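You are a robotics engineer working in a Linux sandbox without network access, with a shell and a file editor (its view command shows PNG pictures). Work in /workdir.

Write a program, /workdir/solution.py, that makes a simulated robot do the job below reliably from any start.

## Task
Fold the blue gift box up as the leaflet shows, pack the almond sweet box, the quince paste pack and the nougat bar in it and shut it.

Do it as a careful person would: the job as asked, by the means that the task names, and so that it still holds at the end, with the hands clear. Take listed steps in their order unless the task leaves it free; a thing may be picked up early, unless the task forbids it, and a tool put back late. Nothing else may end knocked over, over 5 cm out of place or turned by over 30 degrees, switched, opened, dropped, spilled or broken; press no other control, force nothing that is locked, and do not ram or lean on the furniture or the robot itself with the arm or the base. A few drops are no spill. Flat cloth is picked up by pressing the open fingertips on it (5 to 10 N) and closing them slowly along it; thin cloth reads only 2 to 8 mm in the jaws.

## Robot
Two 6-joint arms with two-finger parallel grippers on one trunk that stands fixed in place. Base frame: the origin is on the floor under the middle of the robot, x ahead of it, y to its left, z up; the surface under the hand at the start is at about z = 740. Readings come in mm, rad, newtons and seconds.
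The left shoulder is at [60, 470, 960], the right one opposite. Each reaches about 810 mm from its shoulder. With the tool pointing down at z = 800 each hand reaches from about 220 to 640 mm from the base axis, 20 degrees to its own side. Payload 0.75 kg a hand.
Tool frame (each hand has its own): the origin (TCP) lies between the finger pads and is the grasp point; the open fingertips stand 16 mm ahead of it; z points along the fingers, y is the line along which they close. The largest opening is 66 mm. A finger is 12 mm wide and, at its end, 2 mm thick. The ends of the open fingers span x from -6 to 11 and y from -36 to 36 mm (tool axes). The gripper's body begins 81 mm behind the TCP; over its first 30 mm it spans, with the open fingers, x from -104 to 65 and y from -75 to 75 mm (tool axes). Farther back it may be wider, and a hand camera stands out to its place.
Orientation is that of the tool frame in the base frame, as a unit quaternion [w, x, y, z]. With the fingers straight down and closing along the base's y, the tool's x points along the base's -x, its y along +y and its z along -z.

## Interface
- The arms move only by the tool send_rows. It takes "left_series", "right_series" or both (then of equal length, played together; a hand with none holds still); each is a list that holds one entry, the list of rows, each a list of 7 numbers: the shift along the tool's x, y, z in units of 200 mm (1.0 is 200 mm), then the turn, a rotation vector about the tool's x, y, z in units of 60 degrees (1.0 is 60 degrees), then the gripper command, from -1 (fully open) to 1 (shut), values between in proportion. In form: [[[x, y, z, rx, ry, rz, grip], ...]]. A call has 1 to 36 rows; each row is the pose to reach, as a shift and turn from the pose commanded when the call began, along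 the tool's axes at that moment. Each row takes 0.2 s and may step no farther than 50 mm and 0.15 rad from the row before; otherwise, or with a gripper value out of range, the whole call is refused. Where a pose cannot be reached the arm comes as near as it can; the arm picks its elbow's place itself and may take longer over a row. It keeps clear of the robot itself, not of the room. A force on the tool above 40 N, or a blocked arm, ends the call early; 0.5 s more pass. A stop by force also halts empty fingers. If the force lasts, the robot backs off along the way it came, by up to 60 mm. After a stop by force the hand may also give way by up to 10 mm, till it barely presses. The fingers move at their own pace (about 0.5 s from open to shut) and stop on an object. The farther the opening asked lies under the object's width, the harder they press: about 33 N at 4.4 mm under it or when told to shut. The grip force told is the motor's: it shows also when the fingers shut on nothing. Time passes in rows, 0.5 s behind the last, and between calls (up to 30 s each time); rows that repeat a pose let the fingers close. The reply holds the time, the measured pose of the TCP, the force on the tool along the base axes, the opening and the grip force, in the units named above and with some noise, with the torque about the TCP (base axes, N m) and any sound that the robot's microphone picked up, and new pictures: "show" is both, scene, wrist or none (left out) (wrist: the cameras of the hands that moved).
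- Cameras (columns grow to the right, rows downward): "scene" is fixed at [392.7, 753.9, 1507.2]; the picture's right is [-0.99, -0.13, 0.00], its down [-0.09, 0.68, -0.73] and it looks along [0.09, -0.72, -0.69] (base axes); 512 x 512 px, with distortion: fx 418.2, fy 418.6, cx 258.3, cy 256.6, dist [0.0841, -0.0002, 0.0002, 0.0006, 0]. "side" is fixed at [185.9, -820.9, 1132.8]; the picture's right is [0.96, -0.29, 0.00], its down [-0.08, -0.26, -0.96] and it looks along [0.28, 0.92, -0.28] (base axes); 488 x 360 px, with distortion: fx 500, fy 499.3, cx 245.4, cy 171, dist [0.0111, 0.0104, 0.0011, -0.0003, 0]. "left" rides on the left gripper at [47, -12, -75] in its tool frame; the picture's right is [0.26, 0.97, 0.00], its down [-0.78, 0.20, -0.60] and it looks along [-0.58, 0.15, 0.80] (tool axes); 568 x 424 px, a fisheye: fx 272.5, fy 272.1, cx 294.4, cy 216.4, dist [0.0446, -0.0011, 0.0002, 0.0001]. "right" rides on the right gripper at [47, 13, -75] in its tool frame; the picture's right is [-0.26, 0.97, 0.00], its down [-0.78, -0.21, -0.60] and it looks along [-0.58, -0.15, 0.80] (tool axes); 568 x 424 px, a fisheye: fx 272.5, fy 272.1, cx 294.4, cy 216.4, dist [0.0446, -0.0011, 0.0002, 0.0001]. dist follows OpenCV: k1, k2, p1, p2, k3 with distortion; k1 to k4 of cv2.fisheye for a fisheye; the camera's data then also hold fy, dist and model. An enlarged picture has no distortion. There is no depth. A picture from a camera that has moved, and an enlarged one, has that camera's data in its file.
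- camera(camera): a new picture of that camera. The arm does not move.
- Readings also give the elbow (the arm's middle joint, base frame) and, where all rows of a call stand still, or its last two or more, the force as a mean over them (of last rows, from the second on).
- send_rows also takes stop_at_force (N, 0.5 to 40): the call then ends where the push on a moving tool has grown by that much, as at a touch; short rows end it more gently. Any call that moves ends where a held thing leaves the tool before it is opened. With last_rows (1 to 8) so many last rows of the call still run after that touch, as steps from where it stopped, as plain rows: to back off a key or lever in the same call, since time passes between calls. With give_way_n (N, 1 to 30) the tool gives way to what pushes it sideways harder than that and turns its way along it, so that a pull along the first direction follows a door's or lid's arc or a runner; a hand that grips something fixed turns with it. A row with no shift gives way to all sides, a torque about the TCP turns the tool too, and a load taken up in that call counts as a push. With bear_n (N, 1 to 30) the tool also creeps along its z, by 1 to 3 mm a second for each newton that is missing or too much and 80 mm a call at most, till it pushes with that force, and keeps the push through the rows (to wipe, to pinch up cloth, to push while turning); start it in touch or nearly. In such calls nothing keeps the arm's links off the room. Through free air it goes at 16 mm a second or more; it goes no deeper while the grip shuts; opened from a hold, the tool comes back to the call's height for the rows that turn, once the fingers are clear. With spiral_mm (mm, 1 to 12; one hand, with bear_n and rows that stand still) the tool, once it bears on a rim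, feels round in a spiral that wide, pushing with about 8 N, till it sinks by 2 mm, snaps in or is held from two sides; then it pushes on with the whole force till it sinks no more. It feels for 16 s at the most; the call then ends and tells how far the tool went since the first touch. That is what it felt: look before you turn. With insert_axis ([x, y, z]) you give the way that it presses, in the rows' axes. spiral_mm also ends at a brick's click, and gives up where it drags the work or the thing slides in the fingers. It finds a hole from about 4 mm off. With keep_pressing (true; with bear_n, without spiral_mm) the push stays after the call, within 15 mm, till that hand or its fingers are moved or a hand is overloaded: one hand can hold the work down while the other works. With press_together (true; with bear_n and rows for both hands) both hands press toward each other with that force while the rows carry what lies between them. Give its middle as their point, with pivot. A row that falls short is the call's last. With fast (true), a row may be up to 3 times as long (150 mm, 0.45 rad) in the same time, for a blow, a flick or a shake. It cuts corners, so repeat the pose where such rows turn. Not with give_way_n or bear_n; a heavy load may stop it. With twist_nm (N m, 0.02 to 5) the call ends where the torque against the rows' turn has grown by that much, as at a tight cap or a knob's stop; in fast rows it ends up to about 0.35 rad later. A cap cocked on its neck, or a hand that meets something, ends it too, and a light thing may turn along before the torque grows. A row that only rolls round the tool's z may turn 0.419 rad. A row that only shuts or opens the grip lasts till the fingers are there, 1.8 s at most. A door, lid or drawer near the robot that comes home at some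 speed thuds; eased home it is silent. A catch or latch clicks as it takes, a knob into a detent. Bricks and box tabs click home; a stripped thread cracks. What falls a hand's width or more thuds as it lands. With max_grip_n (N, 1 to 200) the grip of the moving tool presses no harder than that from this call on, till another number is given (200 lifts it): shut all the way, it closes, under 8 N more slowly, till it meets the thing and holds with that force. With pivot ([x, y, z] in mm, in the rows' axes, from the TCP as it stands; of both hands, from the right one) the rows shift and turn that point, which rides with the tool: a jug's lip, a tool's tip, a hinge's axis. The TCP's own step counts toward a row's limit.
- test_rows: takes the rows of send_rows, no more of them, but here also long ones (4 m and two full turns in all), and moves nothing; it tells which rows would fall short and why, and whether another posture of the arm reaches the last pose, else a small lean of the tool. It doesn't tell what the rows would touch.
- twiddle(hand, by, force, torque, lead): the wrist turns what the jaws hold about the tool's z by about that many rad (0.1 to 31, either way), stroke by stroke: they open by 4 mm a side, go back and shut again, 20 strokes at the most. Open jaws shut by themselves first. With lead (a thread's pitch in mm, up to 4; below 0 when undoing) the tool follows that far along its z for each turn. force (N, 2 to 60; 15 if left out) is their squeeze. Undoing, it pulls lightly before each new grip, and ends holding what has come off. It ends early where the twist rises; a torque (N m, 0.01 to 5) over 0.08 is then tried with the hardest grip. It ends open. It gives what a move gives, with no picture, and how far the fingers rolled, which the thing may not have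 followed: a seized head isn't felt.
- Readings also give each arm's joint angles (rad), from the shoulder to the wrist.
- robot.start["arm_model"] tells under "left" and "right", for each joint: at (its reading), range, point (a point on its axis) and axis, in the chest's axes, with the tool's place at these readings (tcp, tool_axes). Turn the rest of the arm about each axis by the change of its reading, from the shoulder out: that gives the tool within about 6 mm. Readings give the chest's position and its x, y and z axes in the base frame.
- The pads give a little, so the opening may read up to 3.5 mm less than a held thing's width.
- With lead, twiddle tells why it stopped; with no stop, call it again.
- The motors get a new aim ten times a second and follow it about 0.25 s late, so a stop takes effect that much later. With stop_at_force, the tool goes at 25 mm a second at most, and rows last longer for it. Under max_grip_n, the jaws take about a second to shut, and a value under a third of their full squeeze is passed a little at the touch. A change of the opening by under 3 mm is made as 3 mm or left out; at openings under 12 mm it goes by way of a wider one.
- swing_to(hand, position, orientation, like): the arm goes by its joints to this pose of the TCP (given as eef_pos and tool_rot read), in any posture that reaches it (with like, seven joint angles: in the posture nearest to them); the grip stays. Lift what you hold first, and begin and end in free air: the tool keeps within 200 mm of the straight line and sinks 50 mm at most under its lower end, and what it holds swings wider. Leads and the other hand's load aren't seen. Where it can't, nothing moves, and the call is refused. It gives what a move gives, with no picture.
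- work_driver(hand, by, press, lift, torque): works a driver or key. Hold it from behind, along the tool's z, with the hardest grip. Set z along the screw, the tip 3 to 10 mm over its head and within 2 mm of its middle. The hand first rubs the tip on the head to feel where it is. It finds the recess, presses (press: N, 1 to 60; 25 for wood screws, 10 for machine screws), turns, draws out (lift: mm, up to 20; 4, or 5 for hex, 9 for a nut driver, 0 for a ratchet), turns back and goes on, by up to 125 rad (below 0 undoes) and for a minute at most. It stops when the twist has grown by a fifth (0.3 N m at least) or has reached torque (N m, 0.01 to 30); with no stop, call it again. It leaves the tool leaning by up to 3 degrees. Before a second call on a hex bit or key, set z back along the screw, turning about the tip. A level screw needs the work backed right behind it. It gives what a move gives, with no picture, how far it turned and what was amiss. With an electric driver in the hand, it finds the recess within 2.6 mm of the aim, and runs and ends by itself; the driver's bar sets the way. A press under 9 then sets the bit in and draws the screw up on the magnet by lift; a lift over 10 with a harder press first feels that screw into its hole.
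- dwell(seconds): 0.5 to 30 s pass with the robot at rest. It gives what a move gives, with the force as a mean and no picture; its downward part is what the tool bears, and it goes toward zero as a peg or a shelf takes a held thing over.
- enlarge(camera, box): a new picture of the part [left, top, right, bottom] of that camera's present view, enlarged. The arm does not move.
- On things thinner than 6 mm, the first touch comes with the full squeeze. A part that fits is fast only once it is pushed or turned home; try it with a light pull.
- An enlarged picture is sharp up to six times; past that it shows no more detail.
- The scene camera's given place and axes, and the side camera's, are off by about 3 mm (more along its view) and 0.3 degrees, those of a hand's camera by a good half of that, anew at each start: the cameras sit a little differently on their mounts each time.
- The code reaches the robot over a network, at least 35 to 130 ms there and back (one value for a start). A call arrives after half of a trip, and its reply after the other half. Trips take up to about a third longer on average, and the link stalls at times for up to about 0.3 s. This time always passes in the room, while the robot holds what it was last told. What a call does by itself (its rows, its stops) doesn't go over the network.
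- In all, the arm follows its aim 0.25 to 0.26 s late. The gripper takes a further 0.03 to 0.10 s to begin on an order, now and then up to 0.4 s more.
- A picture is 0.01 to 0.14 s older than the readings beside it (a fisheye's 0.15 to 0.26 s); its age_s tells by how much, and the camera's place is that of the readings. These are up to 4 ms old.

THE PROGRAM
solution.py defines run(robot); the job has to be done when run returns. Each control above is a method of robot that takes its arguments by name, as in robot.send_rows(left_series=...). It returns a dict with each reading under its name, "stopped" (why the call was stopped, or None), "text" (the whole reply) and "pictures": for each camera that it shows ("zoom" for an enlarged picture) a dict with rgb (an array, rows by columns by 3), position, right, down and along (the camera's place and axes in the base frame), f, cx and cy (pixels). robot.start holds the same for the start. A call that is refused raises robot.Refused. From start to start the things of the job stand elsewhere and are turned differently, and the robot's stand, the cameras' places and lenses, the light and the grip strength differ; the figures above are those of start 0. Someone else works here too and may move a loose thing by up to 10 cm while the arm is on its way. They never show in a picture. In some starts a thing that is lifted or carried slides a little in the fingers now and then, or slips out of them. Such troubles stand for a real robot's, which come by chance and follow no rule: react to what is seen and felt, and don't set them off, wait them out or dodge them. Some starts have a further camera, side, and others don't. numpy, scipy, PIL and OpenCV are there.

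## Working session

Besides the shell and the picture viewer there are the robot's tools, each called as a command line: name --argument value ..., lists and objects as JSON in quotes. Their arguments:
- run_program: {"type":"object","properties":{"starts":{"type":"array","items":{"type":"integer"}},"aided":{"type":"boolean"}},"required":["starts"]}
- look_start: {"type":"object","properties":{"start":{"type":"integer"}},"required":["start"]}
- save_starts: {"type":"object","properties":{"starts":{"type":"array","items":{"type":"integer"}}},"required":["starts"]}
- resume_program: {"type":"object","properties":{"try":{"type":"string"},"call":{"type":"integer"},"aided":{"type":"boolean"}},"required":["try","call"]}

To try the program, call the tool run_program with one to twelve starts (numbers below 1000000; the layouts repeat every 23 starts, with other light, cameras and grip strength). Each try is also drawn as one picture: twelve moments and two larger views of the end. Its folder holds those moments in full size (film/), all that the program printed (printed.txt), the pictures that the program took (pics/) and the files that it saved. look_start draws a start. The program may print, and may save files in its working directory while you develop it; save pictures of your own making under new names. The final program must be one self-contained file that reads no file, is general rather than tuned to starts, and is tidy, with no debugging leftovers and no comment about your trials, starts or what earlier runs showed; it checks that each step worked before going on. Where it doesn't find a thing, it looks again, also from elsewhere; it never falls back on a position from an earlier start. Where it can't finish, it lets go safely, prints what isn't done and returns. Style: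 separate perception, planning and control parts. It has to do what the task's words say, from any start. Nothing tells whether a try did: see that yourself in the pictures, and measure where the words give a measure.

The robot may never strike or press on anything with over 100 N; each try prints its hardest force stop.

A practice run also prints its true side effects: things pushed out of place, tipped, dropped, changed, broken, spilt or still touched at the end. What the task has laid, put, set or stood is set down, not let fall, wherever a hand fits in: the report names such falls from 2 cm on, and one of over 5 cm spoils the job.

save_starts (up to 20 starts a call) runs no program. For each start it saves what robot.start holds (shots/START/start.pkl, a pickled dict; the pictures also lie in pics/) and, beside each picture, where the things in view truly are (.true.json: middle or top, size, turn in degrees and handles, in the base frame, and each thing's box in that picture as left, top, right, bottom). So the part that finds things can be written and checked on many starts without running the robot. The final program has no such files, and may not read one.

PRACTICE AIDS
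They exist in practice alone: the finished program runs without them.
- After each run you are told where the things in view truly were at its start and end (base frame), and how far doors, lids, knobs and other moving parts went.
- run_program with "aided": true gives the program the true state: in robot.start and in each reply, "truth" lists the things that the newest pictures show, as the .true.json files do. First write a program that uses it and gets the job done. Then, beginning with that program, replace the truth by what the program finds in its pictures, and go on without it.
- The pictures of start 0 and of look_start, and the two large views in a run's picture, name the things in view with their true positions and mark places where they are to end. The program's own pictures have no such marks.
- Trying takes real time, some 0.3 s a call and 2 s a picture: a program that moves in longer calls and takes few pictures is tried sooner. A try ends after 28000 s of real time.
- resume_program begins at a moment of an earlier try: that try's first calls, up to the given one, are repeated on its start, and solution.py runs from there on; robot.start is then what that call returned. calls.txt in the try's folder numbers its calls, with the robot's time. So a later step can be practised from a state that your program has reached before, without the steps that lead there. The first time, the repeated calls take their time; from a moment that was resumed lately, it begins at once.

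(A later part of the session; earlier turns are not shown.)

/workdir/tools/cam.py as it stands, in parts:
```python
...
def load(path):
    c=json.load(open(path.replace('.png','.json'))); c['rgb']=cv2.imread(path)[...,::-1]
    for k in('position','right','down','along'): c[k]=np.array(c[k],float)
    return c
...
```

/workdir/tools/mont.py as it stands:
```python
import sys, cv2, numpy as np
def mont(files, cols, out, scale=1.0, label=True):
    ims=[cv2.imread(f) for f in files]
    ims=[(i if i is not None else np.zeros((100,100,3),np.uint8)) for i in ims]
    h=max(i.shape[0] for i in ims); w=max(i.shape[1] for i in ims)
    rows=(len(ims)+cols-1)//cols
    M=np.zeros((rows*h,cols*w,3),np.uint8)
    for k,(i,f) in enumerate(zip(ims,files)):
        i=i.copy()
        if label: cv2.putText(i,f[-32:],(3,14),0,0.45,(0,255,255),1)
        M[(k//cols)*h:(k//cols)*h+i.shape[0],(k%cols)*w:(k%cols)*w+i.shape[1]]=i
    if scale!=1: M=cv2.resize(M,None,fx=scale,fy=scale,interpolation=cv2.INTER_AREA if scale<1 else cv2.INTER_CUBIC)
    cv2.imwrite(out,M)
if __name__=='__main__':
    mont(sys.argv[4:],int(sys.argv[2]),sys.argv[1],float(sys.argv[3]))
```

```bash
cd /workdir; ls; wc -l src/*; cat src/geo.py
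```

```text
mk.sh
pics
runs
shots
solution.py
src
start0
tools
view
   52 src/base0.py
   38 src/base1.py
   27 src/e1.py
   11 src/e2.py
   20 src/e3.py
   15 src/e4.py
   18 src/e5.py
   14 src/e6.py
   16 src/e7.py
   37 src/exp_common.py
  175 src/geo.py
   26 src/kin.py
  449 total
import numpy as np
import cv2
from scipy.spatial.transform import Rotation

# ---------------------------------------------------------------- geometry
TABLE_Z = 740.0
HANDS = ("left", "right")
SIDE = {"left": 1, "right": -1}
EX, EY, EZ = np.eye(3)


def sd(a):
    return np.sin(np.radians(a))


def cd(a):
    return np.cos(np.radians(a))


def unit(v):
    v = np.asarray(v, float)
    return v / np.linalg.norm(v)


def frame(rot=None, pos=None):
    m = np.eye(4)
    if rot is not None:
        m[:3, :3] = rot
    if pos is not None:
        m[:3, 3] = pos
    return m


def inv(m):
    return frame(m[:3, :3].T, -m[:3, :3].T @ m[:3, 3])


def rot_of(vec):
    return cv2.Rodrigues(np.array(vec, float))[0]


def vec_of(rot):
    return Rotation.from_matrix(rot).as_rotvec()


def turn(axis, degrees, point=(0, 0, 0)):
    """The turn about the line along axis through point."""
    r, p = rot_of(np.radians(degrees) * unit(axis)), np.asarray(point, float)
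    return frame(r, p - r @ p)


def apply(m, pts):
    return np.asarray(pts, float) @ m[:3, :3].T + m[:3, 3]


def aim(z, y):
    """Tool axes with the fingers along z, closing as nearly along y as they can."""
    z, y = unit(z), np.asarray(y, float)
    y = unit(y - z * (y @ z))
    return np.column_stack([np.cross(y, z), y, z])


def blend(a, b, s):
    step = rot_of(s * vec_of(a[:3, :3].T @ b[:3, :3]))
    return frame(a[:3, :3] @ step, (1 - s) * a[:3, 3] + s * b[:3, 3])


def on_table(x, y, yaw):
    return frame(rot_of(np.radians(yaw) * EZ), (x, y, TABLE_Z))


def yaw_of(m):
    return np.degrees(np.arctan2(m[1, 0], m[0, 0]))


def wrap(a):
    return (a + 180) % 360 - 180


# ---------------------------------------------------------------- the box
# Box frame: origin on the table under the middle of the floor panel, x towards
# the lid, y to the left. Outlines are those of the flat blank; each starts and
# ends on the panel's crease.
CARD = 3.0


def blank_panels():
    """name -> (parent, point on the crease, its direction, outline)."""
    def both(half):
        return half + [(x, -y) for x, y in half[::-1]]

    def corner(cx, cy, r, start, stop, n):
        return [(cx + r * cd(a), cy + r * sd(a)) for a in np.linspace(start, stop, n)]

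    ear = [(60, 85), (60, 134), (63.6, 138), (101.3, 138), (115.5, 113.3), (117, 85)]
    wing = [(123, 77.5), (125, 87), (130, 97), (138, 106), (150, 118), (168.7, 131.3),
            (203.7, 131.3), (222.7, 77.5)]
    panels = {
        "floor": (None, (0, 0), EX, both([(-56.5, 88), (56.5, 88)])),
        "front": ("floor", (-56.5, 0), EY, both([(-56.5, 85.5), (-119.3, 85.5)]
                                                + corner(-119.3, 0, 10, 90, 18, 3))),
        "back": ("floor", (56.5, 0), -EY, both([(56.5, 85.5), (120, 85.5)])),
        "lid": ("back", (120, 0), -EY, both([(120, 77.5), (230, 77.5)])),
        "tuck": ("lid", (230, 0), -EY, both([(230, 73)] + corner(262.4, 49, 24, 90, 0, 5))),
    }
    for hand, s in SIDE.items():
        def add(name, parent, y, outline):
            panels[f"{hand} {name}"] = (parent, (0, s * y), s * EX, [(u, s * v) for u, v in outline])
        add("front ear", "front", 85, [(-u, v) for u, v in ear])
        add("back ear", "back", 85, ear)
        add("outer", "floor", 88, [(-57.7, 88), (-57.7, 151.5), (57.7, 151.5), (57.7, 88)])
        add("rim", f"{hand} outer", 151.5, [(-53.6, 151.5), (-53.6, 158), (53.6, 158), (53.6, 151.5)])
        add("inner", f"{hand} rim", 158, [(-53.6, 158), (-50.7, 220), (50.7, 220), (53.6, 158)])
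        add("wing", "lid", 77.5, wing)
    return {name: (parent, np.array([*point, CARD / 2]), axis, np.array(outline, float))
            for name, (parent, point, axis, outline) in panels.items()}


PANELS = blank_panels()


def fold(angles):
    """name -> the motion that takes that panel from the flat blank to its folded place."""
    out = {}
    for name, (parent, point, axis, _) in PANELS.items():
        a = angles.get(name, 0.0)
        out[name] = np.eye(4) if parent is None else out[parent] @ turn(axis, a, point) if a else out[parent]
    return out


# ---------------------------------------------------------------- cameras
class Picture:
    """A picture with its lens and the camera's given place."""

    def __init__(self, data):
        self.rgb = np.asarray(data["rgb"])
        self.focal = np.array([data["f"], data.get("fy", data["f"])])
        self.centre = np.array([data["cx"], data["cy"]])
        self.dist = data.get("dist")
        self.fisheye = data.get("model") == "fisheye"
        u, _, v = np.linalg.svd(np.column_stack([data["right"], data["down"], data["along"]]))
        self.pose = frame(u @ v, data["position"])
        self.size = np.array(self.rgb.shape[1::-1])

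    def pixels(self, pts):
        """Pixels of points given in the camera's own frame."""
        x, y, z = np.moveaxis(pts, -1, 0)
        k = self.dist
        if self.fisheye:
            r = np.hypot(x, y)
            t = np.arctan2(r, z)
            s = t * (1 + t ** 2 * (k[0] + t ** 2 * (k[1] + t ** 2 * (k[2] + t ** 2 * k[3])))) / np.maximum(r, 1e-9)
            u, v = x * s, y * s
        else:
            z = np.maximum(z, 1e-3)
            u, v = np.clip(x / z, -3, 3), np.clip(y / z, -3, 3)
            if k is not None:
                r2 = u * u + v * v
                g = 1 + r2 * (k[0] + r2 * (k[1] + r2 * k[4]))
                u, v = (u * g + 2 * k[2] * u * v + k[3] * (r2 + 2 * u * u),
                        v * g + k[2] * (r2 + 2 * v * v) + 2 * k[3] * u * v)
        return np.stack([u, v], -1) * self.focal + self.centre

    def project(self, pts):
        return self.pixels(apply(inv(self.pose), pts))

    def holds(self, px, margin=3):
        ok = ((px > margin) & (px < self.size - 1 - margin)).all(-1)
        if self.fisheye:
            ok &= np.linalg.norm(px - self.centre, axis=-1) < 1.1 * self.focal[0] - margin
        return ok

    def sample(self, image, px):
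        px = px.astype(np.float32)
        return cv2.remap(image, px[..., 0], px[..., 1], cv2.INTER_LINEAR, borderMode=cv2.BORDER_REPLICATE)
```

```bash
cd /workdir; cat src/base0.py src/kin.py src/base1.py src/exp_common.py src/e7.py; cat tools/cam.py
```

```text
import numpy as np, cv2
from scipy.spatial.transform import Rotation as Rot
np.set_printoptions(precision=1, suppress=True, linewidth=200)
def unit(v):
    v=np.asarray(v,float); return v/np.linalg.norm(v)
def T(R=None,p=None):
    M=np.eye(4)
    if R is not None: M[:3,:3]=R
    if p is not None: M[:3,3]=p
    return M
def q2R(q): return Rot.from_quat([q[1],q[2],q[3],q[0]]).as_matrix()
def R2q(R):
    q=Rot.from_matrix(R).as_quat(); return [float(q[3]),float(q[0]),float(q[1]),float(q[2])]
def rv2R(v): return Rot.from_rotvec(v).as_matrix()
def R2rv(R): return Rot.from_matrix(R).as_rotvec()
def aim(z,y):
    z=unit(z); y=np.asarray(y,float); y=unit(y-z*(y@z)); return np.column_stack([np.cross(y,z),y,z])
def interp(A,B,s):
    return T(A[:3,:3]@rv2R(s*R2rv(A[:3,:3].T@B[:3,:3])),A[:3,3]*(1-s)+B[:3,3]*s)
class Bot:
    def __init__(s,robot):
        s.r=robot; s.last=robot.start
        s.cmd={h:s.meas(h) for h in('left','right')}
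        s.grip={h:-1.0 for h in s.cmd}
    def meas(s,h): return T(q2R(s.last[h+'_tool_rot']),s.last[h+'_eef_pos'])
    def rows(s,h,poses,grip):
        C=np.linalg.inv(s.cmd[h]); out=[]
        for P in poses:
            D=C@P; out.append([*map(float,D[:3,3]/200),*map(float,R2rv(D[:3,:3])/(np.pi/3)),float(grip)])
        return out
    def path(s,A,goals,step,turn=0.13):
        out=[]
        for B in goals:
            n=max(1,int(np.ceil(max(np.linalg.norm(B[:3,3]-A[:3,3])/step,np.linalg.norm(R2rv(A[:3,:3].T@B[:3,:3]))/turn))))
            out+=[interp(A,B,(i+1)/n) for i in range(n)]; A=B
        return out
    def move(s,h,goals,step=30,grip=None,hold=0,**kw):
        if isinstance(goals,np.ndarray): goals=[goals]
        if grip is not None: s.grip[h]=grip
        P=s.path(s.cmd[h],goals,step); P+=[P[-1]]*hold
        show=kw.pop('show',None)
        while P:
            c,P=P[:36],P[36:]
            k=dict(kw)
            if show and not P: k['show']=show
            s.last=s.r.send_rows(**{h+'_series':[s.rows(h,c,s.grip[h])]},**k)
            s.cmd[h]=c[-1]
            if s.last['stopped']:
                s.cmd[h]=s.meas(h); return s.last['stopped']
    def rep(s,h,tag=''):
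        M=s.meas(h); C=s.cmd[h]
        print(tag,h,'t',s.last['time_s'],'pos',M[:3,3],'dp',M[:3,3]-C[:3,3],'dr',np.degrees(R2rv(M[:3,:3]@C[:3,:3].T)),'F',np.array(s.last[h+'_wrist_force']),'gap',s.last[h+'_finger_gap'],'stop',s.last['stopped'])
class Kin:
    """Six-joint arm as a product of turns about the axes of arm_model."""
    def __init__(s,m,chest):
        J=[0,1,3,4,5,6]
        s.at=np.array(m['at'])[J]; s.range=np.array(m['range'])[J]
        s.pt=np.array(m['point'])[J]+chest; s.ax=np.array([unit(m['axis'][j]) for j in J])
        u,_,v=np.linalg.svd(np.array(m['tool_axes']).T)
        s.home=T(u@v,np.array(m['tcp'])+chest)
    def fk(s,q,jac=False):
        M=np.eye(4); pts=[]; axs=[]
        for p,a,d in zip(s.pt,s.ax,q-s.at):
            pts.append(M[:3,:3]@p+M[:3,3]); axs.append(M[:3,:3]@a)
            R=rv2R(a*d); M=M@T(R,p-R@p)
        M=M@s.home
        if not jac: return M
        pts,axs=np.array(pts),np.array(axs)
        return M,np.vstack([np.cross(axs,M[:3,3]-pts).T,axs.T]),pts,axs
    def ik(s,P,q):
        q=np.array(q,float)
        for _ in range(40):
            M,J,_,_=s.fk(q,True)
            e=np.r_[P[:3,3]-M[:3,3],200*R2rv(P[:3,:3]@M[:3,:3].T)]
            if np.abs(e).max()<0.005: break
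            J=J*np.r_[1,1,1,200,200,200][:,None]
            d=np.linalg.solve(J.T@J+4*np.eye(6),J.T@e); q+=d*min(1,0.4/np.abs(d).max())
        return q
JI=[0,1,3,4,5,6]
LAG_UP=np.array([-4.2,-6.7,-9.6,-2.5,0.,-5.5])*1e-3
LAG_DN=np.array([5.3,17.,7.6,3.5,4.,6.0])*1e-3
class Bot2(Bot):
    """cmd: last wanted pose; raw: pose believed commanded; lag: modelled joint lag"""
    def __init__(s,robot):
        Bot.__init__(s,robot)
        am=robot.start.get('arm_model')
        s.kin={h:Kin(am[h],np.array([0,0,960.])) for h in am}
        s.raw={h:s.meas(h) for h in s.cmd}; s.lag={h:np.zeros(6) for h in s.cmd}
    def q(s,h): return s.kin[h].ik(s.meas(h),np.array(s.last[h+'_joint angles'])[JI])
    def lead(s,h,poses):
        k=s.kin[h]; q=s.q(h); lag=s.lag[h].copy(); out=[]; lags=[]
        for P in poses:
            n=k.ik(P,q); d=n-q; q=n
            M,J,pts,axs=k.fk(q,True); reach=np.hypot(*(pts[4]-pts[1])[:2])
            dn=LAG_DN.copy(); dn[1]=(17+0.075*(reach-430))*1e-3
            w=np.clip(np.abs(d)/0.004,0,1)
            lag=lag+w*(np.where(d>0,LAG_UP,dn)-lag)
            out.append(P@np.linalg.inv(M)@k.fk(q-lag)); lags.append(lag)
        return out,lags
    def move(s,h,goals,step=30,grip=None,hold=0,free=True,**kw):
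        if isinstance(goals,np.ndarray): goals=[goals]
        if grip is not None: s.grip[h]=grip
        P=s.path(s.cmd[h],goals,step,0.11); P+=[P[-1]]*hold
        while P:
            c,P=P[:30],P[30:]
            raw,lags=s.lead(h,c)
            C=np.linalg.inv(s.raw[h]); rows=[]
            for W in s.path(s.raw[h],raw,48,0.145):
                D=C@W; rows.append([*map(float,D[:3,3]/200),*map(float,R2rv(D[:3,:3])/(np.pi/3)),float(s.grip[h])])
            s.last=s.r.send_rows(**{h+'_series':[rows]},**kw)
            if s.last['stopped']:
                s.cmd[h]=s.meas(h); s.raw[h]=s.meas(h); s.lag[h]=np.zeros(6); return s.last['stopped']
            s.cmd[h]=c[-1]; s.raw[h]=raw[-1]; s.lag[h]=lags[-1]
            if free:
                q=s.q(h); est=s.meas(h)@np.linalg.inv(s.kin[h].fk(q))@s.kin[h].fk(q-s.lag[h])
                s.raw[h]=interp(s.raw[h],est,0.7)
def sd(a): return np.sin(np.radians(a))
def cd(a): return np.cos(np.radians(a))
class X(Bot2):
    def setbox(s):
        t=[t for t in s.last['truth'] if t['name']=='blue gift box'][0]
        s.B=T(rv2R([0,0,np.radians(t['yaw']+90)]),[t['centre'][0],t['centre'][1],740])
    def P(s,tip,z,y):
        R=aim(z,y); return s.B@T(R,np.asarray(tip,float)-16*R[:,2])
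    def tip(s,h): return (np.linalg.inv(s.B)@s.meas(h)@[0,0,16,1])[:3]
    def ang(s):
        o=[]
        for t in s.last['truth']:
            n=t['name'].replace('blue gift box','').split()
            if 'now' in t:
                if abs(t['now'])>0.6: o.append((''.join(w[0] for w in n).upper() if len(n)>1 else n[0])+'=%.0f'%t['now'])
            elif not n: o.append('box%s y%.0f t%.0f'%([int(c) for c in t['centre']],t['yaw'],t['tilt']))
        return ' '.join(sorted(o))
    def say(s,h,tag=''):
        print(tag,h[0],'tip',s.tip(h),'F',np.array(s.last[h+'_wrist_force']).round(0),s.ang(),(s.last['stopped'] or '')[:70],[l for l in s.last['text'].split('\n') if 'sound' in l or 'click' in l or 'heard' in l] or '')
    def shift(s,h,d,**k): return s.move(h,T(None,s.B[:3,:3]@np.asarray(d,float))@s.cmd[h],**k)
    def touch(s,h,extra=0,f=5):
        st=s.shift(h,[0,0,-45],step=8,stop_at_force=f,free=False)
        if extra: s.shift(h,[0,0,-extra])
    def shot(s,cam='side',c=(0,0,50),r=150):
        p=s.r.start['pictures'].get(cam) or s.cams[cam]; d=(s.B@[*c,1])[:3]-p['position']; z=d@p['along']
        x=p['f']*(d@p['right'])/z+p['cx']; y=p['f']*(d@p['down'])/z+p['cy']; k=p['f']*r/z
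        h,w=p['rgb'].shape[:2]; ky=k*h/w
        s.r.enlarge(camera=cam,box=[int(max(0,x-k)),int(max(0,y-ky)),int(min(w,x+k)),int(min(h,y+ky))])
    def PF(s,tip,z,out,gap=66,sg=1):
        """pose with the inner tip edge of the finger on side `out` at tip; sg: tool y = sg*out"""
        R=aim(z,sg*np.asarray(out,float)); return s.B@T(R,np.asarray(tip,float)-R@[0,sg*gap/2,16])
    def ftip(s,h,sg=1): return (np.linalg.inv(s.B)@s.meas(h)@[0,sg*s.last[h+'_finger_gap']/2,16,1])[:3]
    def sayf(s,h,tag='',sg=1):
        print(tag,h[0],'ftip',s.ftip(h,sg),'F',np.array(s.last[h+'_wrist_force']).round(0),s.ang(),(s.last['stopped'] or '')[30:70])
    def press(s,h,f=15,n=8):
        s.last=s.r.send_rows(**{h+'_series':[[[0,0,0,0,0,0,float(s.grip[h])]]*n]},bear_n=f,keep_pressing=True)
        s.cmd[h]=s.meas(h); s.raw[h]=s.meas(h); s.lag[h]=np.zeros(6)
import pickle
def run(robot):
    b=X(robot); b.setbox(); rng=np.random.default_rng(1); log=[]
    def rec(h):
        b.last=robot.dwell(seconds=0.5)
        r=robot.camera(camera=h); log.append(dict(h=h,pic=r['pictures'][h],meas=b.meas(h),q=b.last[h+'_joint angles'],lag=b.lag[h].copy(),F=b.last[h+'_wrist_force'],keys=list(r.keys())))
    for h,o,s in(('left','right',1),('right','left',-1)):
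        b.move(o,T(aim([0,0,-1],[0,1,0]),[300,-s*420,1080]))
        for k in range(14):
            roll=[0,0,0,0,45,90,130,170,130,90,45,0,-40,0][k]*s
            R=aim([rng.uniform(-.3,.5),-s*rng.uniform(-.2,1),-1],[-sd(roll),cd(roll),0])
            p=(b.B@[rng.uniform(-60,90),s*rng.uniform(0,130),rng.uniform(60,150),1])[:3]
            b.move(h,T(R,p),step=32); rec(h)
            if k in (0,5):
                for d in ([0,0,25],[0,0,-25],[20,20,0],[-20,-20,0]): b.shift(h,d); rec(h) if sum(d)<0 else None
    pickle.dump((robot.start['arm_model'],robot.start['truth'],log),open('log.pkl','wb'))
import numpy as np, cv2, json
def load(path):
    c=json.load(open(path.replace('.png','.json'))); c['rgb']=cv2.imread(path)[...,::-1]
    for k in('position','right','down','along'): c[k]=np.array(c[k],float)
    return c
def proj(c,P):
    P=np.asarray(P,float); d=P-c['position']
    x,y,z=d@c['right'],d@c['down'],d@c['along']
    k=c.get('dist'); fy=c.get('fy',c['f'])
    if c.get('model')=='fisheye':
        r=np.hypot(x,y); th=np.arctan2(r,z); t2=th*th
        s=th*(1+t2*(k[0]+t2*(k[1]+t2*(k[2]+t2*k[3]))))/np.maximum(r,1e-9); u,v=x*s,y*s
    else:
        u,v=x/z,y/z
        if k is not None:
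            r2=u*u+v*v; g=1+r2*(k[0]+r2*(k[1]+r2*k[4]))
            u,v=u*g+2*k[2]*u*v+k[3]*(r2+2*u*u), v*g+k[2]*(r2+2*v*v)+2*k[3]*u*v
    return np.stack([c['f']*u+c['cx'],fy*v+c['cy']],-1)
```

View /workdir/start0/pics/000_scene.png

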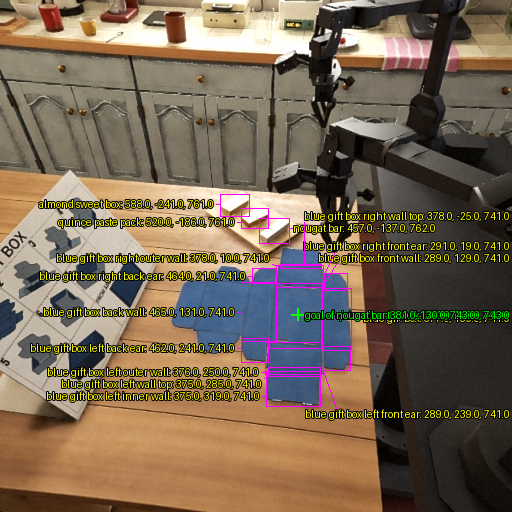

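```bash
cd /workdir; ls runs view; ls runs/015_start0 runs/015_start0/pics | head -60; python3 -c "
import pickle
am,tr,log=pickle.load(open('runs/015_start0/log.pkl','rb'))
for t in tr: print(t)
print(log[0]['keys']); print({k:v for k,v in log[0]['pic'].items() if k!='rgb'})
"
```

```text
runs:
003_start0
004_start0
005_start0
006_start0
007_start0
008_start0
009_start0
010_start0
011_start0
012_start0
013_start0
014_start0
014_start18
015_start0
015_start18

view:
a.png
b.png
rect_raw.png
runs/015_start0:
calls.txt
film
film.png
log.pkl
pics
printed.txt
solution.py

runs/015_start0/pics:
000_left.json
000_left.png
000_right.json
000_right.png
000_scene.json
000_scene.png
000_side.json
000_side.png
005_left.json
005_left.png
009_left.json
009_left.png
014_left.json
014_left.png
017_left.json
017_left.png
021_left.json
021_left.png
024_left.json
024_left.png
028_left.json
028_left.png
031_left.json
031_left.png
036_left.json
036_left.png
040_left.json
040_left.png
044_left.json
044_left.png
047_left.json
047_left.png
051_left.json
051_left.png
054_left.json
054_left.png
058_left.json
058_left.png
061_left.json
061_left.png
065_left.json
065_left.png
068_left.json
068_left.png
074_right.json
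074_right.png
078_right.json
078_right.png
083_right.json
083_right.png
{'name': 'blue gift box', 'centre': [377.0, 130.0, 741.0], 'size': [176.0, 113.0, 3.0], 'yaw': -90.0, 'tilt': 0, 'foot_top_z': [740.0, 743.0]}
{'name': 'almond sweet box', 'centre': [588.0, -241.0, 761.0], 'size': [80.0, 45.0, 18.0], 'yaw': -126.0, 'tilt': 0, 'foot_top_z': [752.0, 770.0]}
{'name': 'blue gift box inside', 'top': [381.0, 130.0, 743.0], 'size': [132.0, 86.0], 'yaw': -90.0}
{'name': 'quince paste pack', 'centre': [520.0, -186.0, 761.0], 'size': [70.0, 40.0, 18.0], 'yaw': -135.0, 'tilt': 0, 'foot_top_z': [752.0, 770.0]}
{'name': 'nougat bar', 'centre': [457.0, -137.0, 762.0], 'size': [95.0, 30.0, 20.0], 'yaw': -125.0, 'tilt': 0, 'foot_top_z': [752.0, 772.0]}
{'name': 'blue gift box front wall', 'centre': [289.0, 129.0, 741.0], 'moves': 'turns', 'axis': [-0.01, 1.0, 0.0], 'pivot': [320.0, 130.0, 741.0], 'now': 0.0, 'shut_open': [90.0, 0.0]}
{'name': 'blue gift box left front ear', 'centre': [289.0, 239.0, 741.0], 'handles': [[293.0, 259.0, 741.0]], 'moves': 'turns', 'axis': [1.0, 0.01, 0.0], 'pivot': [287.0, 214.0, 741.0], 'now': -0.0, 'shut_open': [90.0, 0.0]}
{'name': 'blue gift box left outer wall', 'centre': [376.0, 250.0, 741.0], 'moves': 'turns', 'axis': [1.0, 0.01, 0.0], 'pivot': [376.0, 218.0, 741.0], 'now': -0.0, 'shut_open': [90.0, 0.0]}
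{'name': 'blue gift box right front ear', 'centre': [291.0, 19.0, 741.0], 'handles': [[295.0, 0.0, 741.0]], 'moves': 'turns', 'axis': [-1.0, -0.01, 0.0], 'pivot': [289.0, 44.0, 741.0], 'now': -0.0, 'shut_open': [90.0, 0.0]}
{'name': 'blue gift box back wall', 'centre': [465.0, 131.0, 741.0], 'moves': 'turns', 'axis': [0.01, -1.0, 0.0], 'pivot': [433.0, 130.0, 741.0], 'now': -0.0, 'shut_open': [90.0, 0.0]}
{'name': 'blue gift box right outer wall', 'centre': [378.0, 10.0, 741.0], 'moves': 'turns', 'axis': [-1.0, -0.01, 0.0], 'pivot': [377.0, 42.0, 741.0], 'now': -0.0, 'shut_open': [90.0, 0.0]}
{'name': 'blue gift box left wall top', 'centre': [375.0, 285.0, 741.0], 'moves': 'turns', 'axis': [1.0, 0.01, 0.0], 'pivot': [375.0, 281.0, 741.0], 'now': 0.0, 'shut_open': [90.0, 0.0]}
{'name': 'blue gift box left back ear', 'centre': [462.0, 241.0, 741.0], 'handles': [[458.0, 260.0, 741.0]], 'moves': 'turns', 'axis': [1.0, 0.01, 0.0], 'pivot': [465.0, 216.0, 741.0], 'now': 0.0, 'shut_open': [90.0, 0.0]}
{'name': 'blue gift box right wall top', 'centre': [378.0, -25.0, 741.0], 'moves': 'turns', 'axis': [-1.0, -0.01, 0.0], 'pivot': [378.0, -21.0, 741.0], 'now': 0.0, 'shut_open': [90.0, 0.0]}
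{'name': 'blue gift box right back ear', 'centre': [464.0, 21.0, 741.0], 'handles': [[460.0, 1.0, 741.0]], 'moves': 'turns', 'axis': [-1.0, -0.01, 0.0], 'pivot': [466.0, 46.0, 741.0], 'now': 0.0, 'shut_open': [90.0, 0.0]}
{'name': 'blue gift box left inner wall', 'centre': [375.0, 319.0, 741.0], 'handles': [[375.0, 342.0, 741.0]], 'moves': 'turns', 'axis': [1.0, 0.01, 0.0], 'pivot': [375.0, 288.0, 741.0], 'now': 0.0, 'shut_open': [90.0, 0.0]}
['stopped', 'text', 'taken', 'truth', 'pictures']
{'position': array([284.4, 292.6, 887.8]), 'right': array([-0.1827,  0.702 , -0.6883]), 'down': array([0.7407, 0.5587, 0.373 ]), 'along': array([ 0.6465, -0.4417, -0.6221]), 'f': 272.5, 'cx': 294.4, 'cy': 216.4, 'fy': 272.1, 'dist': array([ 0.0446, -0.0011,  0.0002,  0.0001]), 'model': 'fisheye', 'age_s': 0.202}
```

```bash
cd /workdir; python3 tools/mont.py view/a.png 4 0.7 $(ls runs/015_start0/pics/*_left.png | sed -n '2p;5p;6p;7p;8p;11p;12p;13p') $(ls runs/015_start18/pics/*_right.png | sed -n '2p;6p;8p;12p')
```

```text
(no output)
```

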